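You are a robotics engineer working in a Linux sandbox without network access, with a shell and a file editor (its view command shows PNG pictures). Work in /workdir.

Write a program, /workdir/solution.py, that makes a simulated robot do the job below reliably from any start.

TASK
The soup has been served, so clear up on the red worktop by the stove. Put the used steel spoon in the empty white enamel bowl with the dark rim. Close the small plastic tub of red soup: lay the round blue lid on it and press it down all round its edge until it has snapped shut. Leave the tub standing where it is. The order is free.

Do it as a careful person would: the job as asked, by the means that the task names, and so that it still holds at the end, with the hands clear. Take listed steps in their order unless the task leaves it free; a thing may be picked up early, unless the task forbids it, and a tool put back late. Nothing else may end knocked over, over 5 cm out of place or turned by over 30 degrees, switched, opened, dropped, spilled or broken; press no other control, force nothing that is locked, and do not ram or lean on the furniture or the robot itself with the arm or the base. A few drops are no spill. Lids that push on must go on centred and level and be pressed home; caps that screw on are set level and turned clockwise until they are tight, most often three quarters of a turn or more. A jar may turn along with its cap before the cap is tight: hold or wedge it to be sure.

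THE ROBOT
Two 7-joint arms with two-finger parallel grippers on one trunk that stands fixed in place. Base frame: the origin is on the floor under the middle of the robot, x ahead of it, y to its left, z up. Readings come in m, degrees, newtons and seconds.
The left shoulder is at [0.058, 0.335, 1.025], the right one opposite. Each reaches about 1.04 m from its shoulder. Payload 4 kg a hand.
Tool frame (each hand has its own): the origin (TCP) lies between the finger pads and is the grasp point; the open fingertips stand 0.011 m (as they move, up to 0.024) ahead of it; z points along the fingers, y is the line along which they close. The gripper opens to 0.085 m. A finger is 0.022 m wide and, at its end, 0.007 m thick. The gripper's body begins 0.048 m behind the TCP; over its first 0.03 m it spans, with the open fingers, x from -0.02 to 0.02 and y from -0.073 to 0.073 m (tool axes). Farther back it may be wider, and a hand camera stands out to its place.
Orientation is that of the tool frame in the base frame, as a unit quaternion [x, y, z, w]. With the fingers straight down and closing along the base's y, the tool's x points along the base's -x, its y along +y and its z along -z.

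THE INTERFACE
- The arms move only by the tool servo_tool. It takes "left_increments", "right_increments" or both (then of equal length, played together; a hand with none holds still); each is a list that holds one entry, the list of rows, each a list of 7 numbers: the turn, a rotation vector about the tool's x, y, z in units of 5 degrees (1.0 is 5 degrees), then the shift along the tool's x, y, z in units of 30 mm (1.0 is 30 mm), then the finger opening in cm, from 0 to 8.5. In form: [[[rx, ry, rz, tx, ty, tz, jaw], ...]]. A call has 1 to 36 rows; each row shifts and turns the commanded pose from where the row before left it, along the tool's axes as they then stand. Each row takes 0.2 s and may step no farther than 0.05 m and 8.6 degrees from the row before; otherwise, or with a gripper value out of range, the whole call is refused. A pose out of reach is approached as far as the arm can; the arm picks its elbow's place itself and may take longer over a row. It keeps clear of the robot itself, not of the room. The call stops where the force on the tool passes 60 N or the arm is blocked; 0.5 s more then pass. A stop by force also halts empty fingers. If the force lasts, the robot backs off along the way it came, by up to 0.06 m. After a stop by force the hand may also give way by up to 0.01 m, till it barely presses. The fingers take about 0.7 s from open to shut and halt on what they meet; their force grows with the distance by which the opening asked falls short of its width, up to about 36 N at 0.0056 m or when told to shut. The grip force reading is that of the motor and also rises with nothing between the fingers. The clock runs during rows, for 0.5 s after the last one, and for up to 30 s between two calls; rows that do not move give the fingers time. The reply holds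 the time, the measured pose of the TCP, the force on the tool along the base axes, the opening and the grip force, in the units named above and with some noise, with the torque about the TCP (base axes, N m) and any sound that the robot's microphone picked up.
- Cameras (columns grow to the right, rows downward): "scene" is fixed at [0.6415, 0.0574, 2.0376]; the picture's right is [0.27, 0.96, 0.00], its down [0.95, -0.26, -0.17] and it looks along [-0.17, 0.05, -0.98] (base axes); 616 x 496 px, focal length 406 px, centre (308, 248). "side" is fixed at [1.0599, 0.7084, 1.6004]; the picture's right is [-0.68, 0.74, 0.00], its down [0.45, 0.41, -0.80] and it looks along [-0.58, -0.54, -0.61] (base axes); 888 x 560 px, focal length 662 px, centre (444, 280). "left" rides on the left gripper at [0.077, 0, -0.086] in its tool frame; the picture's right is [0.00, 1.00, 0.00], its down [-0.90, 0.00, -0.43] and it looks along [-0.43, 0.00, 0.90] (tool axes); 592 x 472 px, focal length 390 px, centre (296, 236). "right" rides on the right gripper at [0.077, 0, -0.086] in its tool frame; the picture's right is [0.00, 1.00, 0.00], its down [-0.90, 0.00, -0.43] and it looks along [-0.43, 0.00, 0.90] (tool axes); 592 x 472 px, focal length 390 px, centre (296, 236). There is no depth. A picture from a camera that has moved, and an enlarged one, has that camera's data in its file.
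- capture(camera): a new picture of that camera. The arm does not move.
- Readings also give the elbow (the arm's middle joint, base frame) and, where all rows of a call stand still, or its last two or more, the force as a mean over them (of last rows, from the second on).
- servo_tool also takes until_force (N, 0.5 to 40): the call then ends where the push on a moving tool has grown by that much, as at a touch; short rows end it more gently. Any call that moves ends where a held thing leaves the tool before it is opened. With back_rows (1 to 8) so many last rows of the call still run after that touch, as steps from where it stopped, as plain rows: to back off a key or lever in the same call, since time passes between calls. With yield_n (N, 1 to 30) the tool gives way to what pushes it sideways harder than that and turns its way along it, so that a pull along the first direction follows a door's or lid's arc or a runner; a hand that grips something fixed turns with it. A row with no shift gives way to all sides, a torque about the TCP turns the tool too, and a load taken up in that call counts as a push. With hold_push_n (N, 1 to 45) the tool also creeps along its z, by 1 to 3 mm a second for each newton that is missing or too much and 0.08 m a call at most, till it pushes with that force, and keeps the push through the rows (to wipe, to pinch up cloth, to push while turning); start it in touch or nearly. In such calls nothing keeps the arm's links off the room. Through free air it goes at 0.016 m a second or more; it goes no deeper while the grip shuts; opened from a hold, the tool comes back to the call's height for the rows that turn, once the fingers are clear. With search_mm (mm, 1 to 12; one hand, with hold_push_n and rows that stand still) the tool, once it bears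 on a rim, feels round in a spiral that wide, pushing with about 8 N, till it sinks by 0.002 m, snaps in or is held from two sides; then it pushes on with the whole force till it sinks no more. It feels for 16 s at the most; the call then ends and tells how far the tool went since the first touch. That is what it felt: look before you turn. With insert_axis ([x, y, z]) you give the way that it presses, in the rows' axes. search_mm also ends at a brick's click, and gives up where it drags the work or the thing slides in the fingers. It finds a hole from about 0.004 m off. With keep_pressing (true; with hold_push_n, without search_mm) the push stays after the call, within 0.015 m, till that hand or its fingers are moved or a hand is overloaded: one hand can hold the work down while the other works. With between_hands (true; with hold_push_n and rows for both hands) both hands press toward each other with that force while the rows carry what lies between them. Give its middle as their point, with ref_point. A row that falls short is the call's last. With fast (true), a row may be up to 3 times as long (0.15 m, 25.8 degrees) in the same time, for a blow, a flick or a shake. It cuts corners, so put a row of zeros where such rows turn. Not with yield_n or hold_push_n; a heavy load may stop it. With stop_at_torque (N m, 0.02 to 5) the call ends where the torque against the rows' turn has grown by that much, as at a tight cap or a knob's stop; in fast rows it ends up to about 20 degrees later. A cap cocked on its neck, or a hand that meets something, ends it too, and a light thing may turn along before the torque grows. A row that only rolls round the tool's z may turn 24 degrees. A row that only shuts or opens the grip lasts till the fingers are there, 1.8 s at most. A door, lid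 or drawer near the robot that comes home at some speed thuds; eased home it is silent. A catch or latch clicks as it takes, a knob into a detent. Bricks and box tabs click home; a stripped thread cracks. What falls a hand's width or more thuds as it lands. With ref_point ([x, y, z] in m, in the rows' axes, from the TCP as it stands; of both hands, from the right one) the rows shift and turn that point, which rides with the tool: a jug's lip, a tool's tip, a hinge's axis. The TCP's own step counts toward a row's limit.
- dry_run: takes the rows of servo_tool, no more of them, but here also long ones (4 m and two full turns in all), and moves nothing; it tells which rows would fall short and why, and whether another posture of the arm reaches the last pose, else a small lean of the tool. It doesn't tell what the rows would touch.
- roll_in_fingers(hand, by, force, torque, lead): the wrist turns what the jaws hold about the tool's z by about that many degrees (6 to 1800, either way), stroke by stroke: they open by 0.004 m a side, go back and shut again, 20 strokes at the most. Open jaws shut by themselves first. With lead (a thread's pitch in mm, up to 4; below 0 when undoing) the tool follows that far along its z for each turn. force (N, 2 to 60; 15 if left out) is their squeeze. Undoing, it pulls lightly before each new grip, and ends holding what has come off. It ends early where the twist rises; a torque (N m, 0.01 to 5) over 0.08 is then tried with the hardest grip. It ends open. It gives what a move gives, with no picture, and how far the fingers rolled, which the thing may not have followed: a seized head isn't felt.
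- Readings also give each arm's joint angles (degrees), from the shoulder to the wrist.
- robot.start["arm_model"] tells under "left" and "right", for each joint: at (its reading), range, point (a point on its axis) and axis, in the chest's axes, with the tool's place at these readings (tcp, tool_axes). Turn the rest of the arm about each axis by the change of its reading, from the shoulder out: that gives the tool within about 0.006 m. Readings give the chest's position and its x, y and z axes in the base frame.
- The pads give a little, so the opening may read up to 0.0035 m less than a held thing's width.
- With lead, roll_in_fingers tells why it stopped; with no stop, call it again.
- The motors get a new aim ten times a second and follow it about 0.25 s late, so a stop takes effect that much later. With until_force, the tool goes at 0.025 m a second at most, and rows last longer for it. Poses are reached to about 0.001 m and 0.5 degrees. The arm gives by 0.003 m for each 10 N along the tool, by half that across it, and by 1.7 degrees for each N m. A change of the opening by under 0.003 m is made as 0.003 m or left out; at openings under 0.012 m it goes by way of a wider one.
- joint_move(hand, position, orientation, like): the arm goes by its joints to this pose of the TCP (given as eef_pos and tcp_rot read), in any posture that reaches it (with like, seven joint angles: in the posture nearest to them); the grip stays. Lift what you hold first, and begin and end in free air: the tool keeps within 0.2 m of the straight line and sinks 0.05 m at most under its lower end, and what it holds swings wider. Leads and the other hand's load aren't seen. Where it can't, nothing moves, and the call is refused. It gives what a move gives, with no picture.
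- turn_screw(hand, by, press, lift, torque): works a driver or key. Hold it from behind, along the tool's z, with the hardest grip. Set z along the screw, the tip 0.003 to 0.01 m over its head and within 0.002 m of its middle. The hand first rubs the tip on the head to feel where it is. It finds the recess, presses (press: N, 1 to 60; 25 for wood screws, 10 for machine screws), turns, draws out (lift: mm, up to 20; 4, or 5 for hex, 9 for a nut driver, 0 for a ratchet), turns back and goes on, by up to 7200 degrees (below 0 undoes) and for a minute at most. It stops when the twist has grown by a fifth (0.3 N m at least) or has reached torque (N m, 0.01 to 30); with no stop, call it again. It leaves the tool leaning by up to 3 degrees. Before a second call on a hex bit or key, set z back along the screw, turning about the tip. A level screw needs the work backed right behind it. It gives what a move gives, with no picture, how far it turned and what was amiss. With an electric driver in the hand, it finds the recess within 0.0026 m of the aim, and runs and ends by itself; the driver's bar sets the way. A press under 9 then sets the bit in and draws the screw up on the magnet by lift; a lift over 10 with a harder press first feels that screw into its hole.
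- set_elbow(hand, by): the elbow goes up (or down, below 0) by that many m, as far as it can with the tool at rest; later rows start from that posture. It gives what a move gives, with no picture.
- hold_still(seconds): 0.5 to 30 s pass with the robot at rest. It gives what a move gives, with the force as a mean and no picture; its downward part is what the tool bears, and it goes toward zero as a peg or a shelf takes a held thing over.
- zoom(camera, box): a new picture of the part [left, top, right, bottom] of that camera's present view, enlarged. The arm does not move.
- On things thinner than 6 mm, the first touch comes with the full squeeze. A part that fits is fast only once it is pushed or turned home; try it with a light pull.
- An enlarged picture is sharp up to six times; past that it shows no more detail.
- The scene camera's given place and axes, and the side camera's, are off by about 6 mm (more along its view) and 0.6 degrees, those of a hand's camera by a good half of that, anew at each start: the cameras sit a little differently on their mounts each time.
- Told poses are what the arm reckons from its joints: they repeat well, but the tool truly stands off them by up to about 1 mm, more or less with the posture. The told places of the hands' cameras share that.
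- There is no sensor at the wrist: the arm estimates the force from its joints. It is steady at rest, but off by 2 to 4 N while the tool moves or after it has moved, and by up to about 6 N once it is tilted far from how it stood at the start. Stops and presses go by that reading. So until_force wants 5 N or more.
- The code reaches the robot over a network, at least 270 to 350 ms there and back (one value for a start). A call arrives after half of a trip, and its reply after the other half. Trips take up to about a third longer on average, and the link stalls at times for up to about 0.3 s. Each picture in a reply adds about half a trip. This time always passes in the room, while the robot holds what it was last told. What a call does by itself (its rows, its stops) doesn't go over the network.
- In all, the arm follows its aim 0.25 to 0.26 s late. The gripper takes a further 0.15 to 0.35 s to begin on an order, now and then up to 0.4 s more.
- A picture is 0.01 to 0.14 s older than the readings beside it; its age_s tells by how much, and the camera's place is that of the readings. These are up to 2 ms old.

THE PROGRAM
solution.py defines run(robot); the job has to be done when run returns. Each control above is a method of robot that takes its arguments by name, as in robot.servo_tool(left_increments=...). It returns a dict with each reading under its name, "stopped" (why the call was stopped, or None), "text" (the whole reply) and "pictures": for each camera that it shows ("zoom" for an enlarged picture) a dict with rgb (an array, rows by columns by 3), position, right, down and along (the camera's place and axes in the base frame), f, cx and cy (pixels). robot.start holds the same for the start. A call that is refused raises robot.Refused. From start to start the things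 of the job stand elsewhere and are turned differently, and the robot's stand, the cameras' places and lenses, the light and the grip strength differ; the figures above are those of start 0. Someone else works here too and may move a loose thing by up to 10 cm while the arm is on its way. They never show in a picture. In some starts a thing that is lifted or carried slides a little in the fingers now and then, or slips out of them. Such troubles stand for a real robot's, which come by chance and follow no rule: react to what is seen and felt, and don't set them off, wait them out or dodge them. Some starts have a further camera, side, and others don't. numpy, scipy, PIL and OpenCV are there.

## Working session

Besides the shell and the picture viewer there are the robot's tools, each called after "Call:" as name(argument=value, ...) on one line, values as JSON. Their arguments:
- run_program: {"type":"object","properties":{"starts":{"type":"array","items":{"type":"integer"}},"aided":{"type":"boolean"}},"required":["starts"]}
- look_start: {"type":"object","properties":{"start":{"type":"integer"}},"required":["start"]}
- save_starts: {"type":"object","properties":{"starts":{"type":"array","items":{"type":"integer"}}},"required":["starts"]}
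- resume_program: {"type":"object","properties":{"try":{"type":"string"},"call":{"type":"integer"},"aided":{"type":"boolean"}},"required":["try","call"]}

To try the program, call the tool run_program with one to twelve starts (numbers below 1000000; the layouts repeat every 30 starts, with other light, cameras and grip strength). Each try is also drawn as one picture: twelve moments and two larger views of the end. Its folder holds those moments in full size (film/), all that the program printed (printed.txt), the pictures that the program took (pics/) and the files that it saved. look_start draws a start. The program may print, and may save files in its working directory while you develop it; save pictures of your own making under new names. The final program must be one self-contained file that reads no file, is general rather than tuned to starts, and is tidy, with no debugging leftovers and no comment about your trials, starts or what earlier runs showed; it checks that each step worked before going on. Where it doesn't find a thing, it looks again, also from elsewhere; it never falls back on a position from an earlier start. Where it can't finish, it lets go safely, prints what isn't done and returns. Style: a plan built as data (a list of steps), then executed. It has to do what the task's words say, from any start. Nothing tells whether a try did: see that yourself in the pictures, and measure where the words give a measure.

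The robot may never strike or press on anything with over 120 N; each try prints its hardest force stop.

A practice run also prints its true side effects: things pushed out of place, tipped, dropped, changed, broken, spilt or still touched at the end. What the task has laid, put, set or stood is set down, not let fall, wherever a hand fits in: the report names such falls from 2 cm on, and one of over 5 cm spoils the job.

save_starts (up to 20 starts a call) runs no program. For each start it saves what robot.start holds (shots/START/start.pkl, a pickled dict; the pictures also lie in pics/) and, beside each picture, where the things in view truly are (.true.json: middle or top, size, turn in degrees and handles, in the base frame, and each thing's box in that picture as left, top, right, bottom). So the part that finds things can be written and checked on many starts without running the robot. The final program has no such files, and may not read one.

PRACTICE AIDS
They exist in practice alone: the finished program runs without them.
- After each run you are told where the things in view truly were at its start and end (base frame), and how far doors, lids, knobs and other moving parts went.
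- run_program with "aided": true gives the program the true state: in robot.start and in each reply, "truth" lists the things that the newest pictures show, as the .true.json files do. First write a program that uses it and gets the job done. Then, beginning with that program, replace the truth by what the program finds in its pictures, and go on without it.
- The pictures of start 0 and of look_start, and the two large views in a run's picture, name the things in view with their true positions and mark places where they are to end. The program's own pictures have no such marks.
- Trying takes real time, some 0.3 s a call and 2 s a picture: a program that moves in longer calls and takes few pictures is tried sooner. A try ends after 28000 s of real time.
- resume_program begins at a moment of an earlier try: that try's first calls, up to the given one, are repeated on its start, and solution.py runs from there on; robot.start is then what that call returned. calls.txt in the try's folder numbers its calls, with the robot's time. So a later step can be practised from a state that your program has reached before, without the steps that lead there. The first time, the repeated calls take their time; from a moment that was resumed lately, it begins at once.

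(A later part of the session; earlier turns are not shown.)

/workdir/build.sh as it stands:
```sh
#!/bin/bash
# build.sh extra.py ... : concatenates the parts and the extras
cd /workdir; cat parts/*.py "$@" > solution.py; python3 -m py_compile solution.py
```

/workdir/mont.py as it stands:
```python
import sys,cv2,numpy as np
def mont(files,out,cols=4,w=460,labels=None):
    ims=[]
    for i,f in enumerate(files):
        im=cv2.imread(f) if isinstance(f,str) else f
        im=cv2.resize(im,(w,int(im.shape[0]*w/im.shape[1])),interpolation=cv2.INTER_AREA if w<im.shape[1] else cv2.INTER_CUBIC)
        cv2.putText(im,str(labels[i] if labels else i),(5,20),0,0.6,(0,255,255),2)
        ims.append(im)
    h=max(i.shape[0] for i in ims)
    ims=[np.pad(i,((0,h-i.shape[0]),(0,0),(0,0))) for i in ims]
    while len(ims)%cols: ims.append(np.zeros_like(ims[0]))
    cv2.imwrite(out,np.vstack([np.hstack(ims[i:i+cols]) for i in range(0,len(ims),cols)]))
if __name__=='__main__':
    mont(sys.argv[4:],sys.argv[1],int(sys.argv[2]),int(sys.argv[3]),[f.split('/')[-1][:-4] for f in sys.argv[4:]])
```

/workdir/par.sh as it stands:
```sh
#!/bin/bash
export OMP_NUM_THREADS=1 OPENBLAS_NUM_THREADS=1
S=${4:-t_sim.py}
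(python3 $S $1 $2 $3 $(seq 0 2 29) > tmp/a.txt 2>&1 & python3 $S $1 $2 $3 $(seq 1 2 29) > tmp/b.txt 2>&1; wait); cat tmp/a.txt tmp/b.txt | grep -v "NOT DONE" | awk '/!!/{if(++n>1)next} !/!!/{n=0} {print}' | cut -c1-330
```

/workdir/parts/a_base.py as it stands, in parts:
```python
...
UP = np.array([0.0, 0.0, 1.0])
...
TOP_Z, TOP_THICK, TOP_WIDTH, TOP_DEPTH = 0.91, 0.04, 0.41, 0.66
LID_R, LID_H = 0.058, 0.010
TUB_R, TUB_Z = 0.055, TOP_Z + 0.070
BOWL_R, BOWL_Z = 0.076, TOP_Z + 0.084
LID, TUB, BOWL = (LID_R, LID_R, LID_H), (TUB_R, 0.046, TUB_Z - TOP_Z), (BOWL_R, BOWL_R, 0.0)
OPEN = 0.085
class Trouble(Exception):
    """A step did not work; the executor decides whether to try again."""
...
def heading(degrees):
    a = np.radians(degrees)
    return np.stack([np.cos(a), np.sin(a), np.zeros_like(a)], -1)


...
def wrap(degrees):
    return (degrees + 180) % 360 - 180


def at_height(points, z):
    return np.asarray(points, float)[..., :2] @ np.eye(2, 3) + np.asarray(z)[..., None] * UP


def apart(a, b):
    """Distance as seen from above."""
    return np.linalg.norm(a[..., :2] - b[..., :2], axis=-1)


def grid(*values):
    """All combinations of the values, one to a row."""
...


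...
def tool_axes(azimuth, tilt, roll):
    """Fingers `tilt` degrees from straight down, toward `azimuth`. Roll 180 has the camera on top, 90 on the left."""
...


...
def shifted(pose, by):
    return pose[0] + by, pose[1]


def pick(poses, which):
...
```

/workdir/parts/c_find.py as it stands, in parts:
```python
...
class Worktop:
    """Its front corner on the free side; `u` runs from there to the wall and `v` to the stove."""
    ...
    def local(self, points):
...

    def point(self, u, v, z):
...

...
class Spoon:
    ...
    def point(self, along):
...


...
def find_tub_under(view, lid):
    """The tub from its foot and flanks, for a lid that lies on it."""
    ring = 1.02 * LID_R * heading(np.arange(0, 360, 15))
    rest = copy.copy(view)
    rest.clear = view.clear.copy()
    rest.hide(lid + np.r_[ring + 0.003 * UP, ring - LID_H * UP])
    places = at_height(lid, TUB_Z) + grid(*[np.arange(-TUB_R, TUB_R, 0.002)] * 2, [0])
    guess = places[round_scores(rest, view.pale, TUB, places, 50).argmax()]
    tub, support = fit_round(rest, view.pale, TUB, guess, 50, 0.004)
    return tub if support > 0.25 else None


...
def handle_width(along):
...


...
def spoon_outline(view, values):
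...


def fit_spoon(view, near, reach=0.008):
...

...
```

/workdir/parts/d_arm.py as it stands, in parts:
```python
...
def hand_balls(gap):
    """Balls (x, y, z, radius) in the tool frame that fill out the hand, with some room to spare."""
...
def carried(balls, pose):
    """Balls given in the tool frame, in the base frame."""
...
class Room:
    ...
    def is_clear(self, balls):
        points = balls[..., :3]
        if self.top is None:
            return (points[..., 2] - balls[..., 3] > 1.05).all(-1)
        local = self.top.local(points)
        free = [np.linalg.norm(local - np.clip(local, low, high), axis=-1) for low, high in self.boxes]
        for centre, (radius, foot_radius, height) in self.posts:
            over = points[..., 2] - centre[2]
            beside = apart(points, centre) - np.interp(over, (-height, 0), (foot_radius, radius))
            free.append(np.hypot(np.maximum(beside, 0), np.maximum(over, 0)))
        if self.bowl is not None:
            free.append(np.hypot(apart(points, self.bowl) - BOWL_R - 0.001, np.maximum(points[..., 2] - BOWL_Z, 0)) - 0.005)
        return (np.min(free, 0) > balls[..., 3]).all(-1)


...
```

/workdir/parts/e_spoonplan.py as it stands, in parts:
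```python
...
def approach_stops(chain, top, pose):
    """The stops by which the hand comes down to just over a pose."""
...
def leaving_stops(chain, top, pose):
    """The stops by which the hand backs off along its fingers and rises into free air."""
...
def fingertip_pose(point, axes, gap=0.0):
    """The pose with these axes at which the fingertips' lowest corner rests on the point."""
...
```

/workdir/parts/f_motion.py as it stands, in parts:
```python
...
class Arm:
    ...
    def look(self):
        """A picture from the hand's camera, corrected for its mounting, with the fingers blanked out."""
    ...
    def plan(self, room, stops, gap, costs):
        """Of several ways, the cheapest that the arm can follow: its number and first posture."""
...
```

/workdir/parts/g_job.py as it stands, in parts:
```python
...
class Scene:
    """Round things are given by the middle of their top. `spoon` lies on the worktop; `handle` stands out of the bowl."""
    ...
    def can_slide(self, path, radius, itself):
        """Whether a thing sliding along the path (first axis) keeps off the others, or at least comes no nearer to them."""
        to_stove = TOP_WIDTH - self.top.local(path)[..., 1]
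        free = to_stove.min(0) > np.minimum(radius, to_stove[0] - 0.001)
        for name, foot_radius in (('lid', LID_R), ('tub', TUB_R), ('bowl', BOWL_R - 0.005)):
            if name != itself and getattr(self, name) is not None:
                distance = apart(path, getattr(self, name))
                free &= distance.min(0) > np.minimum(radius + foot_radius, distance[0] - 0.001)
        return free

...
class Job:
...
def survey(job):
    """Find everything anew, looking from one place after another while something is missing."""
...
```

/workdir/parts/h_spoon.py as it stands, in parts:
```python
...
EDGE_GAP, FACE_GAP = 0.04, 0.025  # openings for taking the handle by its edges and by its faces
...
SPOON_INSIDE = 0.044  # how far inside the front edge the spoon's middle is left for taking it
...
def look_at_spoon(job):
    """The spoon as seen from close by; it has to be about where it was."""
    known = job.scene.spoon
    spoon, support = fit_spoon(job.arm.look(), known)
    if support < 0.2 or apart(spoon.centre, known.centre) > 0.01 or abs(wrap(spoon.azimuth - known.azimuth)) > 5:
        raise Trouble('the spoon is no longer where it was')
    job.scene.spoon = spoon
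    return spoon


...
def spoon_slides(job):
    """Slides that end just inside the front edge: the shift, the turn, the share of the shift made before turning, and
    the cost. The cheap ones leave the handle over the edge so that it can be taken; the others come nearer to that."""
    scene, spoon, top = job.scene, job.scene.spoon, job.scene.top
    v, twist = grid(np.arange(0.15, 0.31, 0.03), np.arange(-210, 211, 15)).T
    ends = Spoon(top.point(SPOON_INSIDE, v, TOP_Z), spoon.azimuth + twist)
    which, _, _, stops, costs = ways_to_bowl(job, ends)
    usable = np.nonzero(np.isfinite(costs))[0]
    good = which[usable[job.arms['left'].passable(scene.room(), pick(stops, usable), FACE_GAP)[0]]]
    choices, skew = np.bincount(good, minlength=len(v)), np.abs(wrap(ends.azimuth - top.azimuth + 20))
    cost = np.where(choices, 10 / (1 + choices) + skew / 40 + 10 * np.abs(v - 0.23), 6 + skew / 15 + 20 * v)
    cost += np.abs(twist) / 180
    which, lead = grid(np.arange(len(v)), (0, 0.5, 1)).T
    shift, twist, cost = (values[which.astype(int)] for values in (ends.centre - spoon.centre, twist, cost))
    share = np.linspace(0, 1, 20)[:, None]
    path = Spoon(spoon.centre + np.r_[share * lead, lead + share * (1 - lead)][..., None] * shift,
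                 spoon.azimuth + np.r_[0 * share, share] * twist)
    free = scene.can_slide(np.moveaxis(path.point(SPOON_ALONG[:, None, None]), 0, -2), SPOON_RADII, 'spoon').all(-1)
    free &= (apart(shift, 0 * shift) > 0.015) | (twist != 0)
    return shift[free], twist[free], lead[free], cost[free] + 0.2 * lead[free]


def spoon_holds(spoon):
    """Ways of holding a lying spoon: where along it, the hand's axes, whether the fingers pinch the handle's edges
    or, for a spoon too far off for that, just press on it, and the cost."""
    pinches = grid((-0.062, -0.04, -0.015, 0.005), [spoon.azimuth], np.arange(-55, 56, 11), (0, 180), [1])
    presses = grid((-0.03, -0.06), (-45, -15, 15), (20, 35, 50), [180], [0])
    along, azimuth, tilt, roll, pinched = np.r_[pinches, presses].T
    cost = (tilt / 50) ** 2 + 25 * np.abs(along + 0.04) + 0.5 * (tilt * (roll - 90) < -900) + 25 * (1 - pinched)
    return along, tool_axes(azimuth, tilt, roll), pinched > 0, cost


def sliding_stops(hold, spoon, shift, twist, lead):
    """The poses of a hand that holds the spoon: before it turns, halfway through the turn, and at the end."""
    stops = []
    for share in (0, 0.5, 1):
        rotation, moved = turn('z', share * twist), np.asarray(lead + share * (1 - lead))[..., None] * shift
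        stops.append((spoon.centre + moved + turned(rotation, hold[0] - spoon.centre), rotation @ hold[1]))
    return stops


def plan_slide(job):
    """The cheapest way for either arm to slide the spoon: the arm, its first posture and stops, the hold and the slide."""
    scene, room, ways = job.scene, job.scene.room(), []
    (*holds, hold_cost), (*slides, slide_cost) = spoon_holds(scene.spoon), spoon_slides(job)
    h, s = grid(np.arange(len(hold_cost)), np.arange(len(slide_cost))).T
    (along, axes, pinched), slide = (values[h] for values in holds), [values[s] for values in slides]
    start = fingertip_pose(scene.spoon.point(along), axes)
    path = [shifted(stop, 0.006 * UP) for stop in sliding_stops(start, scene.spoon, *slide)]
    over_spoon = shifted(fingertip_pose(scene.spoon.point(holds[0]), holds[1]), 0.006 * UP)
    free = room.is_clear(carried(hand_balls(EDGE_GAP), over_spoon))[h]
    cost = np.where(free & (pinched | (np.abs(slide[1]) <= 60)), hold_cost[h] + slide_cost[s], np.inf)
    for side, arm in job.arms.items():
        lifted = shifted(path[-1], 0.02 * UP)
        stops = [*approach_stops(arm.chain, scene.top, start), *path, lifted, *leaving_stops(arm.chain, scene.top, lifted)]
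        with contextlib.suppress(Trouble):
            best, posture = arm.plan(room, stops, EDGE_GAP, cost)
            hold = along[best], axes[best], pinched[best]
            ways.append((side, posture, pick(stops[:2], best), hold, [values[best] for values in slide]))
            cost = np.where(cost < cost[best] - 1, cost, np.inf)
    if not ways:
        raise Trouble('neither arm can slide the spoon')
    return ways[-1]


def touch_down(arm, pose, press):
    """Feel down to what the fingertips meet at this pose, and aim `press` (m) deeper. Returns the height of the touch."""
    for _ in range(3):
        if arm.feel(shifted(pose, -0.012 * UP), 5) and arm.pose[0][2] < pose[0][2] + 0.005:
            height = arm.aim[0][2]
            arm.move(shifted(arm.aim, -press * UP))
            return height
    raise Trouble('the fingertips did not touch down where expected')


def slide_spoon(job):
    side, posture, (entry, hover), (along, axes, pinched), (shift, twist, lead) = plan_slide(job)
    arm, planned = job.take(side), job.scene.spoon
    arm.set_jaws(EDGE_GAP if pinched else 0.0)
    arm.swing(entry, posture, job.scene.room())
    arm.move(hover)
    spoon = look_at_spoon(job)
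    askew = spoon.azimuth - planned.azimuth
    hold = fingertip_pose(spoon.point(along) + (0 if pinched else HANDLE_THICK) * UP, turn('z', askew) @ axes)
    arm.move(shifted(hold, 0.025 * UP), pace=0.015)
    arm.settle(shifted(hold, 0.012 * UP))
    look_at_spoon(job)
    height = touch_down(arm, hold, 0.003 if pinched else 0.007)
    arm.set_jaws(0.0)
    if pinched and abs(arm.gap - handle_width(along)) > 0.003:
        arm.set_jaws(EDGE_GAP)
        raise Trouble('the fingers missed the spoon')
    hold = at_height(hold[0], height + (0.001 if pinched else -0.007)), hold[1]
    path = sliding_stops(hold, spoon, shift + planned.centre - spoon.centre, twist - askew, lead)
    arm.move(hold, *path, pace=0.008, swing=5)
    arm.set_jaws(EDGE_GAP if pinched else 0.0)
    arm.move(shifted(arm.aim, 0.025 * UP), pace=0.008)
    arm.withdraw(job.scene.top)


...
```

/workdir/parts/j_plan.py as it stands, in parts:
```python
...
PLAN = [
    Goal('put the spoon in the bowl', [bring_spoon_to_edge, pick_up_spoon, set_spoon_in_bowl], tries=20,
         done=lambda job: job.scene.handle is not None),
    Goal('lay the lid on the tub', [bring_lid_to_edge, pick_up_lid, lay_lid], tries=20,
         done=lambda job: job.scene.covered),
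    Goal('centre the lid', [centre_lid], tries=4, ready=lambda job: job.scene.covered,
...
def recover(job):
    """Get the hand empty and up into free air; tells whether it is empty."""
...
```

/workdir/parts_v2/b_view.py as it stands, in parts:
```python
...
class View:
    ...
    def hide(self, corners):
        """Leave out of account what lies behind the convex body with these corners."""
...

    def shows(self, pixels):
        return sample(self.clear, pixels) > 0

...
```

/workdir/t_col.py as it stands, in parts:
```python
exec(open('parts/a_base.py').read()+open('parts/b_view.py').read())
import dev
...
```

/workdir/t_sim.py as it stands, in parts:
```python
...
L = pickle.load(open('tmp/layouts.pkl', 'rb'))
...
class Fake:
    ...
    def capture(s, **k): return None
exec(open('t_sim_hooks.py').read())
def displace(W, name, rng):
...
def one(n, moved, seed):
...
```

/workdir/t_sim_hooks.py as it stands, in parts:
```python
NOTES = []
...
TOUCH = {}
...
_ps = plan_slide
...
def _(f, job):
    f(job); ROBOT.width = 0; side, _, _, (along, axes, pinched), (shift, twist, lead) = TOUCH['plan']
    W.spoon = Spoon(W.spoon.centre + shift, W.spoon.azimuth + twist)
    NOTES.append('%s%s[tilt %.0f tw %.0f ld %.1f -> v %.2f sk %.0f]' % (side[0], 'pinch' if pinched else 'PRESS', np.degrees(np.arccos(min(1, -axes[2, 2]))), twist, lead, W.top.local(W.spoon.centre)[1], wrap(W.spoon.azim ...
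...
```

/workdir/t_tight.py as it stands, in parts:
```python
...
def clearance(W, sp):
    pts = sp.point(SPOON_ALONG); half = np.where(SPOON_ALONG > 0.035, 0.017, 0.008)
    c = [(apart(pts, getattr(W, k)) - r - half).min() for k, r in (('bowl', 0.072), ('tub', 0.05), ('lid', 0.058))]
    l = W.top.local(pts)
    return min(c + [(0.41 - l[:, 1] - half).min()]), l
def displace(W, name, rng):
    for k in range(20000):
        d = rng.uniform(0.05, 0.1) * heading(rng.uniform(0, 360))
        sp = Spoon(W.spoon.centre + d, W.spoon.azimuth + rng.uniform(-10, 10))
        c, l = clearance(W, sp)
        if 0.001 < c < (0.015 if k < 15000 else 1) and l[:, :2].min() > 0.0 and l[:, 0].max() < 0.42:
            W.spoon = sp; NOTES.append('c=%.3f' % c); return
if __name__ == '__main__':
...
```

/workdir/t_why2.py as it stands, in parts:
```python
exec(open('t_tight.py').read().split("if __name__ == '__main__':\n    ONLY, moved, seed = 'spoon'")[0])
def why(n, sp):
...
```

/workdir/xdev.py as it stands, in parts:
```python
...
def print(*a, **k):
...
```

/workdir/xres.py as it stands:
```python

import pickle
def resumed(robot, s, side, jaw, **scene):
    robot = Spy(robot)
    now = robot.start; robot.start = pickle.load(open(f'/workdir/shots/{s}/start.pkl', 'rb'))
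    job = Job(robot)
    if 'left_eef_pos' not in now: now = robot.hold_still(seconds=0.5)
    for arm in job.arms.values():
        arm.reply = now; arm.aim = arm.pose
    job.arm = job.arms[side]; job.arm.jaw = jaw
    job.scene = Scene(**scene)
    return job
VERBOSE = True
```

View /workdir/tmp/m.png

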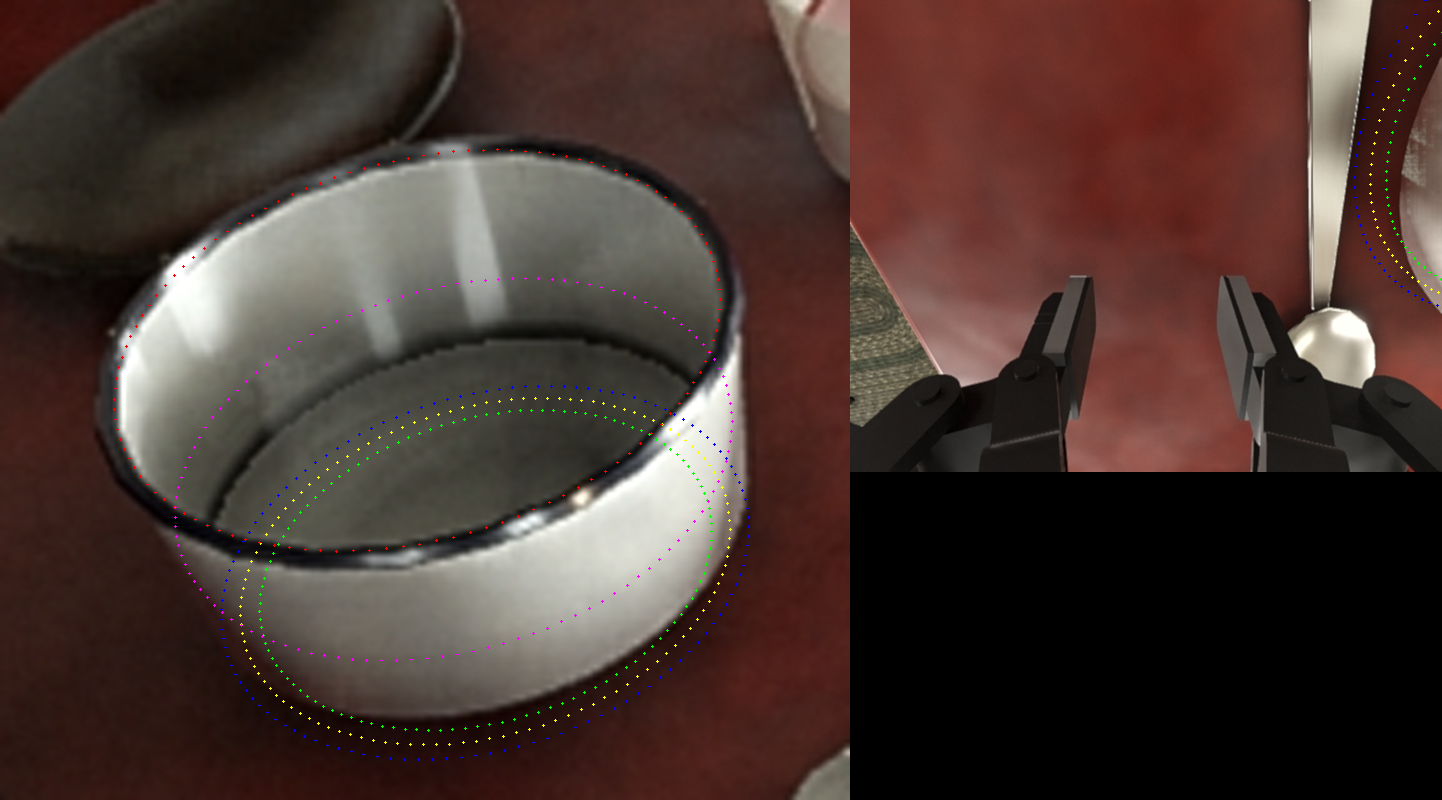

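```bash
cd /workdir && cp -r parts parts_v3 && python3 - <<'EOF'
import re
def sub(f, a, b):
    s = open(f).read(); assert a in s, (f, a); open(f, 'w').write(s.replace(a, b))
sub('parts/d_arm.py', """            free.append(np.hypot(apart(points, self.bowl) - BOWL_R - 0.001, np.maximum(points[..., 2] - BOWL_Z, 0)) - 0.005)
""", """            wall = np.interp(points[..., 2], (TOP_Z, TOP_Z + 0.04, BOWL_Z), (BOWL_FOOT_R, BOWL_R - 0.004, BOWL_R))
            free.append(np.hypot(apart(points, self.bowl) - wall, np.maximum(points[..., 2] - BOWL_Z, 0)) - 0.006)
""")
sub('parts/a_base.py', "BOWL_R, BOWL_Z = 0.076, TOP_Z + 0.084", "BOWL_R, BOWL_FOOT_R, BOWL_Z = 0.076, 0.062, TOP_Z + 0.084")
sub('parts/g_job.py', "('bowl', BOWL_R - 0.005)", "('bowl', BOWL_FOOT_R + 0.006)")
s = open('parts/h_spoon.py').read()
a, b = s.index('def spoon_holds'), s.index('def sliding_stops')
s = s[:a] + '''def spoon_holds(spoon, pinched):
    """Ways of holding a lying spoon, by the handle's edges or by pressing on it: where along it, the axes and the cost."""
    if pinched:
        holds = grid((-0.062, -0.04, -0.015, 0.005), [spoon.azimuth], np.arange(-55, 56, 11), (0, 180))
    else:
        holds = grid((-0.078, -0.06, -0.03, 0, 0.02), np.arange(-105, 76, 30), (20, 35, 50), [180])
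    along, azimuth, tilt, roll = holds.T
    cost = (tilt / 50) ** 2 + 25 * np.abs(along + 0.04) + 0.5 * (tilt * (roll - 90) < -900)
    return along, tool_axes(azimuth, tilt, roll), cost


''' + s[b:]
a, b = s.index('def plan_slide'), s.index('def touch_down')
s = s[:a] + '''def plan_slide(job, pinched):
    """The cheapest way for either arm to slide the spoon: the arm, its first posture and stops, the hold and the slide."""
    scene, room, gap, way = job.scene, job.scene.room(), EDGE_GAP * pinched, None
    (*holds, hold_cost), (*slides, slide_cost) = spoon_holds(scene.spoon, pinched), spoon_slides(job)
    h, s = grid(np.arange(len(hold_cost)), np.arange(len(slide_cost))).T
    (along, axes), slide = (values[h] for values in holds), [values[s] for values in slides]
    start = fingertip_pose(scene.spoon.point(along), axes)
    path = [shifted(stop, 0.006 * UP) for stop in sliding_stops(start, scene.spoon, *slide)]
    over_spoon = shifted(fingertip_pose(scene.spoon.point(holds[0]), holds[1]), 0.006 * UP)
    free = room.is_clear(carried(hand_balls(gap), over_spoon))[h]
    cost = np.where(free & (pinched | (np.abs(slide[1]) <= 60)), hold_cost[h] + slide_cost[s], np.inf)
    for side, arm in job.arms.items():
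        lifted = shifted(path[-1], 0.02 * UP)
        stops = [*approach_stops(arm.chain, scene.top, start), *path, lifted, *leaving_stops(arm.chain, scene.top, lifted)]
        with contextlib.suppress(Trouble):
            best, posture = arm.plan(room, stops, gap, cost)
            hold = along[best], axes[best], pinched
            way = side, posture, pick(stops[:2], best), hold, [values[best] for values in slide]
            cost = np.where(cost < cost[best] - 1, cost, np.inf)
    return way


''' + s[b:]
s = s.replace('''    side, posture, (entry, hover), (along, axes, pinched), (shift, twist, lead) = plan_slide(job)
''', '''    """Slide the spoon by its handle's edges or, where it lies too far off or too tight for that, by pressing on it."""
    way = plan_slide(job, pinched=True) or plan_slide(job, pinched=False)
    if not way:
        raise Trouble('neither arm can slide the spoon')
    side, posture, (entry, hover), (along, axes, pinched), (shift, twist, lead) = way
''')
open('parts/h_spoon.py', 'w').write(s)
sub('t_sim_hooks.py', """def plan_slide(job):
    t = time.time(); r = _ps(job); TOUCH['plan'] = r; ROBOT.width = handle_width(r[3][0]) * r[3][2]; NOTES.append('(%.0fs)' % (time.time() - t)); return r""",
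"""def plan_slide(job, pinched):
    t = time.time(); r = _ps(job, pinched); TOUCH['plan'] = r; ROBOT.width = handle_width(r[3][0]) * r[3][2] if r else 0; NOTES.append('(%.0fs)' % (time.time() - t)); return r""")
sub('t_sim_hooks.py', "W.spoon = Spoon(W.spoon.centre + shift, W.spoon.azimuth + twist)", "k = 1 if pinched else 0.5; W.spoon = Spoon(W.spoon.point(along) + shift + along * (heading(W.spoon.azimuth + twist) - heading(W.spoon.azimuth)) - along * heading(W.spoon.azimuth + k * twist), W.spoon.azimuth + k * twist)")
sub('t_tight.py', "('bowl', 0.072)", "('bowl', 0.062)")
sub('t_tight.py', "    for k in range(20000):", "    if rng.uniform() < 0.3: W.spoon = Spoon(W.top.point(0.044, rng.uniform(0.18, 0.25), TOP_Z), rng.uniform(-75, -50))\n    for k in range(20000):")
sub('t_tight.py', "W.spoon = sp; NOTES.append('c=%.3f' % c); return", "W.spoon = sp; return")
EOF
time ./par.sh spoon spoon 0 t_tight.py
```

```text
0 spoon 0 8s jm 9 (2s) (2s) lPRESS[tilt 20 tw -60 ld 0.0 -> v 0.20 sk 83] (2s) lpinch[tilt 0 tw -105 ld 0.0 -> v 0.21 sk -22] roll 90 az 0 
2 spoon 0 5s jm 7 (3s) lpinch[tilt 11 tw -15 ld 0.0 -> v 0.24 sk -15] roll 90 az 0 
4 spoon 0 4s jm 7 (2s) lpinch[tilt 0 tw 15 ld 0.0 -> v 0.21 sk -19] roll 90 az 0 
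6 spoon 0 4s jm 7 (2s) lpinch[tilt 11 tw -45 ld 0.0 -> v 0.24 sk -12] roll -90 az 0 
8 spoon 0 4s jm 7 (2s) lpinch[tilt 22 tw -75 ld 0.0 -> v 0.24 sk -8] roll -90 az 0 
10 spoon 0 4s jm 7 (3s) lpinch[tilt 22 tw -75 ld 0.0 -> v 0.24 sk -15] roll 90 az 0 
12 spoon 0 4s jm 7 (2s) lpinch[tilt 0 tw 0 ld 0.0 -> v 0.21 sk -22] roll 90 az 0 
14 spoon 0 4s jm 9 (3s) rpinch[tilt 22 tw 60 ld 0.0 -> v 0.18 sk -20] roll 90 az 0 
16 spoon 0 3s jm 7 (2s) lpinch[tilt 11 tw -75 ld 0.5 -> v 0.24 sk -19] roll 90 az 0 
18 spoon 0 3s jm 7 (2s) lpinch[tilt 11 tw 90 ld 0.0 -> v 0.24 sk -9] roll 90 az -20 
20 spoon 0 3s jm 7 (2s) lpinch[tilt 0 tw 15 ld 0.0 -> v 0.24 sk -9] roll 90 az 0 
22 spoon 0 5s jm 10 (3s) rpinch[tilt 33 tw 90 ld 0.5 -> v 0.21 sk -33] roll -90 az -20 
24 spoon 0 3s jm 7 (2s) lpinch[tilt 11 tw -90 ld 0.0 -> v 0.24 sk -10] roll -90 az 0 
26 spoon 0 4s jm 7 (2s) lpinch[tilt 0 tw 60 ld 0.0 -> v 0.24 sk -4] roll -90 az 0 
28 spoon 0 4s jm 9 (2s) rpinch[tilt 33 tw 75 ld 0.0 -> v 0.18 sk -21] roll -90 az 0 
1 spoon 0 5s jm 7 (2s) lpinch[tilt 11 tw 60 ld 0.0 -> v 0.21 sk -23] roll -90 az 0 
3 spoon 0 4s jm 7 (2s) lpinch[tilt 0 tw 0 ld 0.0 -> v 0.24 sk -7] roll -90 az -20 
5 spoon 0 11s jm 9 (6s) lpinch[tilt 44 tw 105 ld 0.0 -> v 0.15 sk -67] (3s) lpinch[tilt 0 tw 60 ld 0.5 -> v 0.24 sk -7] roll 90 az -20 
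7 spoon 0 5s jm 7 (3s) lpinch[tilt 22 tw -105 ld 0.0 -> v 0.24 sk -10] roll -90 az 0 
9 spoon 0 4s jm 7 (3s) lpinch[tilt 11 tw -75 ld 0.0 -> v 0.24 sk -9] roll -90 az 0 
11 spoon 0 4s jm 7 (2s) lpinch[tilt 0 tw 0 ld 0.0 -> v 0.21 sk -21] roll 90 az 0 
13 spoon 0 4s jm 7 (2s) lpinch[tilt 33 tw -105 ld 0.0 -> v 0.21 sk -21] roll -90 az 0 
15 spoon 0 4s jm 7 (3s) lpinch[tilt 22 tw -30 ld 0.0 -> v 0.24 sk -7] roll -90 az -20 
17 spoon 0 4s jm 8 (2s) lpinch[tilt 0 tw 120 ld 0.0 -> v 0.21 sk -24] roll 90 az 0 
19 spoon 0 6s jm 9 (3s) lpinch[tilt 33 tw 90 ld 0.0 -> v 0.15 sk -64] (2s) lpinch[tilt 0 tw 45 ld 0.0 -> v 0.21 sk -19] roll 90 az 0 
21 spoon 0 4s jm 7 (2s) lpinch[tilt 22 tw -60 ld 0.5 -> v 0.24 sk -9] roll -90 az 0 
23 spoon 0 5s jm 7 (1s) (2s) lPRESS[tilt 20 tw 30 ld 0.0 -> v 0.23 sk -26] roll -90 az -20 
25 spoon 0 4s jm 7 (2s) lpinch[tilt 0 tw 15 ld 0.0 -> v 0.21 sk -15] roll -90 az -20 
27 spoon 0 3s jm 7 (1s) lpinch[tilt 0 tw -90 ld 1.0 -> v 0.21 sk -12] roll -90 az -20 
29 spoon 0 3s jm 6 (2s) lpinch[tilt 11 tw 0 ld 0.0 -> v 0.24 sk -19] roll 90 az -20 
real	1m9.293s
user	2m8.696s
sys	0m3.795s
```

```bash
cd /workdir && ./build.sh xdev.py && cat > t_tangent.py <<'EOF'
exec(open('t_tight.py').read().split("if __name__ == '__main__':\n    ONLY, moved, seed = 'spoon'")[0])
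def displace(W, name, rng):
    for k in range(200000):
        thing = rng.choice(['bowl', 'bowl', 'bowl', 'tub', 'lid'])
        a = rng.uniform(0, 360); r = dict(bowl=0.062, tub=0.05, lid=0.058)[thing] + rng.uniform(0.009, 0.035)
        az = a + rng.choice([-90, 90]) + rng.uniform(-30, 30)
        sp = Spoon(at_height(getattr(W, thing) + r * heading(a), TOP_Z) - rng.uniform(-0.09, 0.09) * heading(az), az)
        c, l = clearance(W, sp)
        if 0.002 < c < 0.02 and l[:, :2].min() > 0.0 and l[:, 0].max() < 0.42 and apart(sp.centre, W.spoon.centre) < 0.1:
            W.spoon = sp; NOTES.append(thing + ' %.3f' % c); return
if __name__ == '__main__':
    ONLY, moved, seed = 'spoon', 'spoon', int(sys.argv[3])
    del PLAN[1:]; PLAN[0].tries = 2
    for n in (list(map(int, sys.argv[4:])) or range(30)): one(n, moved, seed)
EOF
(for s in 1 2 3 4; do ./par.sh spoon spoon $s t_tangent.py; done > tmp/tangent.txt 2>&1 &)
```

```text
(no output)
```

Call:
run_program(starts=[138])

```text
start 138: the program ran to its end; ended at 353 s after 145 calls; force stops 0; side effects: none; picture: runs/057_start138/film.png
truly, at the start (base frame, m): spoon middle [0.648, 0.072, 0.914], turned -147.0 degrees; enamel bowl middle [0.799, 0.009, 0.953], turned 26.0 degrees; soup tub middle [0.653, -0.159, 0.945], turned -151.0 degrees; soup tub lid middle [0.524, -0.042, 0.915], turned -135.0 degrees
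truly, at the end (base frame, m): spoon middle [0.769, 0.019, 0.966], turned -21.0 degrees; enamel bowl middle [0.799, 0.009, 0.953], turned 26.0 degrees; soup tub middle [0.654, -0.151, 0.945], turned -151.0 degrees; soup tub lid middle [0.654, -0.151, 0.978], turned -149.0 degrees
truly, parts that move: stove-side top drawer slides from 0 (shut) to 410 (open) mm: 0 at the start, 0 to 0 on the way, 0 at the end; front right burner knob turns from 0 (shut) to 170 (open) degrees: 0 at the start, 0 to 0 on the way, 0 at the end; back right burner knob turns from 0 (shut) to 170 (open) degrees: 0 at the start, 0 to 0 on the way, 0 at the end; stove-side second drawer slides from 0 (shut) to 410 (open) mm: 0 at the start, 0 to 0 on the way, 0 at the end; end wall cabinet door turns from 0 (shut) to 95 (open) degrees: 0 at the start, 0 to 0 on the way, 0 at the end
Now: put the spoon in the bowl.
Now: lay the lid on the tub.
Now: centre the lid.
Now: press the lid shut all round.
Done: put the spoon in the bowl.
Done: lay the lid on the tub.
Done: centre the lid.
Done: press the lid shut all round.
```

```bash
cd /workdir && cat > x11.py <<'EOF'

def run(robot):
    job = resumed(robot, 18, 'left', OPEN, top=Worktop(np.array([0.4271, -0.0153, 0.91]), -45.0))
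    job.arms['right'].resting = True
    job.arm.mount = None
    job.arm.look()
    for _ in range(3):
        survey(job)
        if job.scene.handle is not None: break
        try:
            for step in PLAN[0].steps: step(job)
        except Trouble as t:
            print('Trouble', t); recover(job)
VERBOSE = False
EOF
./build.sh xdev.py xres.py x11.py
```

```text
(no output)
```

Call:
resume_program(try="056_start138", call=16)

```text
start 138: the program ran to its end; ended at 130 s after 42 calls; force stops 0; side effects: none; picture: runs/058_start138/film.png
truly, at the start (base frame, m): spoon middle [0.648, 0.072, 0.914], turned -147.0 degrees; enamel bowl middle [0.799, 0.009, 0.953], turned 26.0 degrees; soup tub middle [0.653, -0.159, 0.945], turned -151.0 degrees; soup tub lid middle [0.524, -0.042, 0.915], turned -135.0 degrees
truly, at the end (base frame, m): spoon middle [0.73, 0.059, 0.914], turned -140.0 degrees; enamel bowl middle [0.799, 0.009, 0.953], turned 26.0 degrees; soup tub middle [0.653, -0.159, 0.945], turned -151.0 degrees; soup tub lid middle [0.524, -0.042, 0.915], turned -135.0 degrees; front right burner knob middle [0.729, 0.375, 0.824], turned to 0.0 degrees (shut 0.0, open 170.0); stove-side top drawer middle [0.725, -0.014, 0.768], slid to 0.0 (shut 0.0, open 0.41)
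truly, parts that move: stove-side top drawer slides from 0 (shut) to 410 (open) mm: 0 at the start, 0 to 0 on the way, 0 at the end; front right burner knob turns from 0 (shut) to 170 (open) degrees: 0 at the start, 0 to 0 on the way, 0 at the end; back right burner knob turns from 0 (shut) to 170 (open) degrees: 0 at the start, 0 to 0 on the way, 0 at the end; stove-side second drawer slides from 0 (shut) to 410 (open) mm: 0 at the start, 0 to 0 on the way, 0 at the end
Trouble the spoon is no longer where it was
Trouble the spoon is no longer where it was
Trouble the spoon is no longer where it was
```

```bash
cd /workdir && cut -c1-200 runs/058_start138/log.txt | grep -v "fit_round\|fit_tilted\|find_" | head -40; ls runs/058_start138/pics; cat tmp/tangent.txt | grep -c . 
```

```text
  #1 capture left 
  #2 joint_move l t=53 [0.5503, 0.1443, 1.2945] F [-1.1, -0.1, -2.6] gap 0.0849 G 0.1 [ 17   4  13  72 -30  70  43]
  #3 capture left 
    fit_worktop -> (Worktop(corner=array([ 0.4274, -0.0221,  0.91  ]), azimuth=np.float64(-44.13757313341022)), 0.722)
    fit_spoon -> (Spoon(centre=array([0.7252, 0.059 , 0.91  ]), azimuth=np.float64(220.6632122465439)), 0.536)
    plan_slide -> None
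    plan_slide -> (left, [ 20.8899  27.2408  17.0025  53.8885 -20.0328  83.945   37.5878], [(array([0.6252, 0.1468, 1.16  ]), array([[ 0.6645, -0.7071,  0.2418],
       [-0.6645, -0.7071, -0.2418],
       [ 0.342 ,  0.    , -0.9397]])), (array([0.7604, 0.1155, 1.0353]), array([[ 0.6645, -0.7071,  0.2418],
       [-0.6645, -0.7071, -0.2418],
       [ 0.342 ,  0.    , -0.9397]]))], (-0.078, [[ 0.6645 -0.7071  0.2418]
 [-0.6645 -0.7071 -0.2418]
 [ 0.342   0.     -0.9397]], False), [array([-0.1409,  0.0174,  0.    ]), np.float64(60.0), np.float64(0.0)])
  #4 servo_tool l t=60 [0.5503, 0.1443, 1.2945] F [-1.0, -0.1, -2.6] gap 0.0 G 22.0 [ 17   4  13  72 -30  70  43]
  #5 joint_move l t=62 [0.6254, 0.1471, 1.1591] F [-0.8, -0.3, -0.4] gap 0.0 G 22.0 [ 19  27  14  54 -19  84  37]
  #6 servo_tool l t=64 [0.7606, 0.1155, 1.0359] F [0.2, 0.5, -0.8] gap 0.0 G 21.6 [ 15  52  12  32 -22  81  36]
  #7 capture left 
    fit_spoon -> (Spoon(centre=array([0.7279, 0.0592, 0.91  ]), azimuth=np.float64(220.49252612871985)), 0.518)
  #8 servo_tool l t=67 [0.787, 0.111, 0.9622] F [-1.0, 0.4, -0.7] gap 0.0 G 21.9 [ 15  57  11  33 -22  74  38]
  #9 servo_tool l t=68 [0.7867, 0.11, 0.9498] F [0.7, -1.1, -1.5] gap 0.0 G 21.5 [ 16  57  14  35 -24  72  39]
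  #10 servo_tool l t=69 [0.7872, 0.1103, 0.9504] F [0.7, -1.0, -1.5] gap 0.0 G 21.9 [ 16  57  14  35 -24  72  39]
  #11 capture left 
    fit_spoon -> (Spoon(centre=array([0.7279, 0.0592, 0.91  ]), azimuth=np.float64(220.49252612871985)), 0.000)
Trouble the spoon is no longer where it was
  #12 servo_tool l t=71 [0.7872, 0.1103, 0.9501] F [0.2, -1.2, -2.6] gap 0.012 G 0.0 [ 16  57  14  35 -24  73  39]
  #13 servo_tool l t=73 [0.7796, 0.1176, 0.9786] F [0.3, -0.1, -1.6] gap 0.012 G 0.1 [ 16  55  14  35 -24  75  39]
  #14 servo_tool l t=76 [0.6256, 0.1514, 1.1598] F [-0.3, 0.4, -1.8] gap 0.012 G 0.1 [ 19  27  14  54 -18  84  37]
  #15 joint_move l t=78 [0.5481, 0.139, 1.2949] F [-0.1, -0.2, -2.6] gap 0.012 G 0.1 [ 21   4  15  73 -29  69  41]
  #16 servo_tool l t=80 [0.5484, 0.1392, 1.2949] F [0.0, -0.2, -3.0] gap 0.0849 G 0.0 [ 20   4  15  73 -29  69  41]
  #17 capture left 
    fit_worktop -> (Worktop(corner=array([ 0.4273, -0.0212,  0.91  ]), azimuth=np.float64(-44.36110035649651)), 0.766)
    fit_spoon -> (Spoon(centre=array([0.7254, 0.059 , 0.91  ]), azimuth=np.float64(220.6271254227918)), 0.625)
    plan_slide -> None
    plan_slide -> (left, [ 20.8904  27.2408  17.0026  53.8885 -20.0327  83.9449  37.5874], [(array([0.6252, 0.1468, 1.16  ]), array([[ 0.6645, -0.7071,  0.2418],
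       [-0.6645, -0.7071, -0.2418],
       [ 0.342 ,  0.    , -0.9397]])), (array([0.7604, 0.1155, 1.0353]), array([[ 0.6645, -0.7071,  0.2418],
       [-0.6645, -0.7071, -0.2418],
       [ 0.342 ,  0.    , -0.9397]]))], (-0.078, [[ 0.6645 -0.7071  0.2418]
 [-0.6645 -0.7071 -0.2418]
 [ 0.342   0.     -0.9397]], False), [array([-0.1408,  0.0178,  0.    ]), np.float64(60.0), np.float64(0.0)])
025_left.json
025_left.png
027_left.json
027_left.png
032_left.json
032_left.png
037_left.json
037_left.png
045_left.json
045_left.png
050_left.json
050_left.png
055_left.json
055_left.png
063_left.json
063_left.png
068_left.json
068_left.png
073_left.json
073_left.png
124
```

```bash
cd /workdir && python3 mont.py tmp/m.png 2 592 runs/058_start138/pics/032_left.png runs/058_start138/pics/037_left.png; cat tmp/tangent.txt | cut -c1-200 | grep -B1 -A1 "^   " ; grep -c PRESS tmp/tangent.txt
```

```text
6 spoon 1 18s jm 20 (2s) lpinch[tilt 11 tw 0 ld 0.0 -> v 0.18 sk -89] (2s) lpinch[tilt 11 tw 0 ld 0.0 -> v 0.15 sk -89] (2s) lpinch[tilt 11 tw 0 ld 0.0 -> v 0.18 sk -89] (2s) lpinch[tilt 11 tw 0 ld 0.
   spoon [0.051 0.204] 226 lid [0.128 0.088] tub [0.313 0.084] bowl [0.296 0.275]
   That did not work: the spoon does not get to the edge.
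8 spoon 1 5s jm 8 (1s) (2s) lPRESS[tilt 20 tw 30 ld 0.0 -> v 0.23 sk -28] roll -90 az -20 
--
6 spoon 2 18s jm 20 (2s) lpinch[tilt 22 tw 15 ld 0.5 -> v 0.15 sk -91] (2s) lpinch[tilt 11 tw 0 ld 0.0 -> v 0.18 sk -91] (3s) lpinch[tilt 11 tw 0 ld 0.0 -> v 0.15 sk -91] (2s) lpinch[tilt 11 tw 0 ld 0
   spoon [0.081 0.214] 209 lid [0.128 0.088] tub [0.313 0.084] bowl [0.296 0.275]
   That did not work: the spoon does not get to the edge.
8 spoon 2 5s jm 8 (1s) (2s) lPRESS[tilt 20 tw 30 ld 0.0 -> v 0.23 sk -27] roll -90 az -20 
29
```

View /workdir/tmp/m.png

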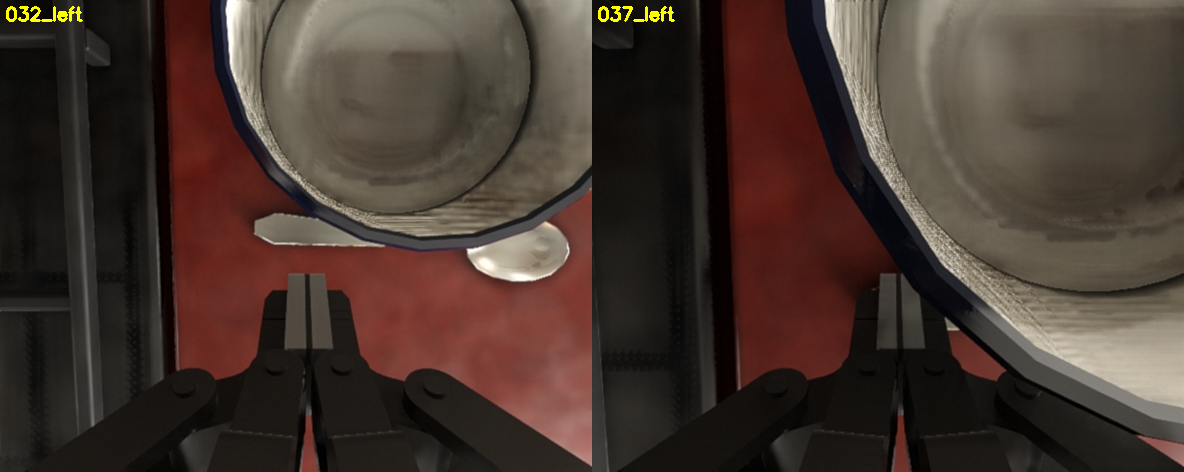

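```bash
cd /workdir && python3 - <<'EOF'
def sub(f, a, b):
    s = open(f).read(); assert a in s, (f, a); open(f, 'w').write(s.replace(a, b))
sub('parts/b_view.py', """    def shows(self, pixels):""", """    def hide_round(self, centre, radius, foot_radius, height):
        ring = heading(np.arange(0, 360, 15))
        self.hide(centre + np.r_[radius * ring, foot_radius * ring - height * UP])

    def shows(self, pixels):""")
sub('parts/c_find.py', """    ring = 1.02 * LID_R * heading(np.arange(0, 360, 15))
    rest = copy.copy(view)
    rest.clear = view.clear.copy()
    rest.hide(lid + np.r_[ring + 0.003 * UP, ring - LID_H * UP])
""", """    rest = copy.copy(view)
    rest.clear = view.clear.copy()
    rest.hide_round(lid + 0.003 * UP, 1.02 * LID_R, 1.02 * LID_R, LID_H + 0.003)
""")
sub('parts/h_spoon.py', '''    """The spoon as seen from close by; it has to be about where it was."""
    known = job.scene.spoon
    spoon, support = fit_spoon(job.arm.look(), known)
''', '''    """The spoon as seen from close by. Unless the bowl, the tub or the fingers hide it, it has to be where it was."""
    known, view = job.scene.spoon, job.arm.look()
    view.hide_round(job.scene.bowl, BOWL_R + 0.004, BOWL_FOOT_R, BOWL_Z - TOP_Z)
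    if job.scene.tub is not None:
        view.hide_round(job.scene.tub, *TUB)
    if view.shows(spoon_outline(view, [*known.centre[:2], known.azimuth])[0]).mean() < 0.35:
        return known
    spoon, support = fit_spoon(view, known)
''')
EOF
./build.sh xdev.py xres.py x11.py
cat > t_why2.py <<'EOF'
exec(open('t_tight.py').read().split("if __name__ == '__main__':\n    ONLY, moved, seed = 'spoon'")[0])
def why(n, sp):
    global W, ROBOT
    l = L[n]; W = Scene(Worktop(l['corner'], -45.), l['bowl'], l['tub'], l['lid'], sp, lid_up=UP)
    if not isinstance(sp, Spoon): W.spoon = Spoon(W.top.point(sp[0], sp[1], TOP_Z), sp[2])
    ROBOT = Fake(n); job = Job(ROBOT); survey(job); scene = job.scene; room = scene.room()
    shift, twist, lead, c = spoon_slides(job)
    for i in np.argsort(c)[:12]: print('v %.2f tw %.0f lead %.1f cost %.1f' % (W.top.local(W.spoon.centre + shift[i])[1], twist[i], lead[i], c[i]))
    print(W.top.corner)
why(6, (0.051, 0.204, 226))
EOF
python3 t_why2.py
```

```text
v 0.24 tw 75 lead 1.0 cost 1.5
v 0.24 tw 90 lead 1.0 cost 1.8
v 0.27 tw 90 lead 0.5 cost 2.1
v 0.27 tw 90 lead 1.0 cost 2.2
v 0.30 tw 90 lead 0.5 cost 2.4
v 0.30 tw 90 lead 1.0 cost 2.5
v 0.27 tw 105 lead 0.5 cost 2.8
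v 0.24 tw 105 lead 1.0 cost 2.8
v 0.27 tw 105 lead 1.0 cost 2.9
v 0.30 tw 105 lead 0.5 cost 3.0
v 0.30 tw 105 lead 1.0 cost 3.1
v 0.27 tw 75 lead 0.5 cost 3.1
[ 0.511 -0.025  0.91 ]
```

Call:
resume_program(try="056_start138", call=16)

```text
start 138: the program ran to its end; ended at 155 s after 43 calls; force stops 0; side effects: none; picture: runs/059_start138/film.png
truly, at the start (base frame, m): spoon middle [0.648, 0.072, 0.914], turned -147.0 degrees; enamel bowl middle [0.799, 0.009, 0.953], turned 26.0 degrees; soup tub middle [0.653, -0.159, 0.945], turned -151.0 degrees; soup tub lid middle [0.524, -0.042, 0.915], turned -135.0 degrees
truly, at the end (base frame, m): spoon middle [0.77, 0.009, 0.965], turned 0.0 degrees; enamel bowl middle [0.799, 0.009, 0.953], turned 26.0 degrees; soup tub middle [0.653, -0.159, 0.945], turned -151.0 degrees; soup tub lid middle [0.524, -0.042, 0.915], turned -135.0 degrees
truly, parts that move: front right burner knob turns from 0 (shut) to 170 (open) degrees: 0 at the start, 0 to 0 on the way, 0 at the end; stove-side top drawer slides from 0 (shut) to 410 (open) mm: 0 at the start, 0 to 0 on the way, 0 at the end; back right burner knob turns from 0 (shut) to 170 (open) degrees: 0 at the start, 0 to 0 on the way, 0 at the end; stove-side second drawer slides from 0 (shut) to 410 (open) mm: 0 at the start, 0 to 0 on the way, 0 at the end; end wall cabinet door turns from 0 (shut) to 95 (open) degrees: 0 at the start, 0 to 0 on the way, 0 at the end
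```

```bash
cd /workdir && python3 - <<'EOF'
def sub(f, a, b):
    s = open(f).read(); assert a in s, (f, a); open(f, 'w').write(s.replace(a, b))
sub('parts/h_spoon.py', """    choices, skew = np.bincount(good, minlength=len(v)), np.abs(wrap(ends.azimuth - top.azimuth + 20))
    cost = np.where(choices, 10 / (1 + choices) + skew / 40 + 10 * np.abs(v - 0.23), 6 + skew / 15 + 20 * v)
    cost += np.abs(twist) / 180
""", """    choices = np.bincount(good, minlength=len(v))
    skew, skew_now = (np.abs(wrap(azimuth - top.azimuth + 20)) for azimuth in (ends.azimuth, spoon.azimuth))
    nearer = (skew < skew_now - 10) | (abs(top.local(spoon.centre)[0] - SPOON_INSIDE) > 0.02)
    cost = np.select([choices > 0, nearer],
                     [10 / (1 + choices) + skew / 40 + 10 * np.abs(v - 0.23), 6 + skew / 15 + 20 * v], np.inf)
    cost += np.abs(twist) / 180
""")
EOF
for s in 1 2 5 6 7 8; do ./par.sh spoon spoon $s t_tangent.py; done > tmp/tangent.txt 2>&1; cut -c1-300 tmp/tangent.txt | grep -B1 -A1 "^   " ; grep -c PRESS tmp/tangent.txt; grep -c "^[0-9]" tmp/tangent.txt; grep "^6 " tmp/tangent.txt; awk '{n=gsub(/\[tilt/,"&"); if (n>2) print}' tmp/tangent.txt
```

```text
Still running in the background as job /tmp/bash_jobs.1000/a97a4f2783f2 (pid 10369).
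```

```bash
cat /tmp/bash_jobs.1000/a97a4f2783f2/stdout /tmp/bash_jobs.1000/a97a4f2783f2/stderr
```

```text
0 spoon 7 8s jm 6 (2s) lpinch[tilt 11 tw -15 ld 0.5 -> v 0.27 sk 30] (1s) (1s) (1s) (1s) 
   spoon [0.091 0.296] 0 lid [0.085 0.055] tub [0.275 0.103] bowl [0.214 0.283]
   That did not work: neither arm can slide the spoon.
2 spoon 7 3s jm 7 (2s) lpinch[tilt 22 tw 30 ld 0.0 -> v 0.21 sk -20] roll 90 az 0 
44
180
6 spoon 1 6s jm 11 (2s) rpinch[tilt 44 tw 45 ld 1.0 -> v 0.24 sk -44] (2s) lpinch[tilt 0 tw 30 ld 0.0 -> v 0.24 sk -14] roll -90 az 0 
6 spoon 2 8s jm 13 (2s) lpinch[tilt 22 tw 15 ld 0.5 -> v 0.15 sk -91] (2s) rpinch[tilt 44 tw 45 ld 1.0 -> v 0.24 sk -46] (2s) lpinch[tilt 0 tw 30 ld 0.0 -> v 0.24 sk -16] roll 90 az 0 
6 spoon 5 4s jm 7 (2s) lpinch[tilt 0 tw -90 ld 0.0 -> v 0.24 sk -7] roll -90 az 0 
6 spoon 6 3s jm 7 (2s) lpinch[tilt 0 tw -105 ld 0.0 -> v 0.24 sk -12] roll -90 az 0 
6 spoon 7 7s jm 13 (2s) lpinch[tilt 22 tw 15 ld 0.5 -> v 0.15 sk -93] (2s) rpinch[tilt 44 tw 45 ld 1.0 -> v 0.24 sk -48] (2s) lpinch[tilt 0 tw 30 ld 0.0 -> v 0.24 sk -18] roll 90 az 0 
6 spoon 8 5s jm 11 (2s) rpinch[tilt 44 tw 45 ld 1.0 -> v 0.24 sk -49] (2s) lpinch[tilt 11 tw 30 ld 0.0 -> v 0.21 sk -19] roll 90 az 0 
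6 spoon 2 8s jm 13 (2s) lpinch[tilt 22 tw 15 ld 0.5 -> v 0.15 sk -91] (2s) rpinch[tilt 44 tw 45 ld 1.0 -> v 0.24 sk -46] (2s) lpinch[tilt 0 tw 30 ld 0.0 -> v 0.24 sk -16] roll 90 az 0 
6 spoon 7 7s jm 13 (2s) lpinch[tilt 22 tw 15 ld 0.5 -> v 0.15 sk -93] (2s) rpinch[tilt 44 tw 45 ld 1.0 -> v 0.24 sk -48] (2s) lpinch[tilt 0 tw 30 ld 0.0 -> v 0.24 sk -18] roll 90 az 0 
```

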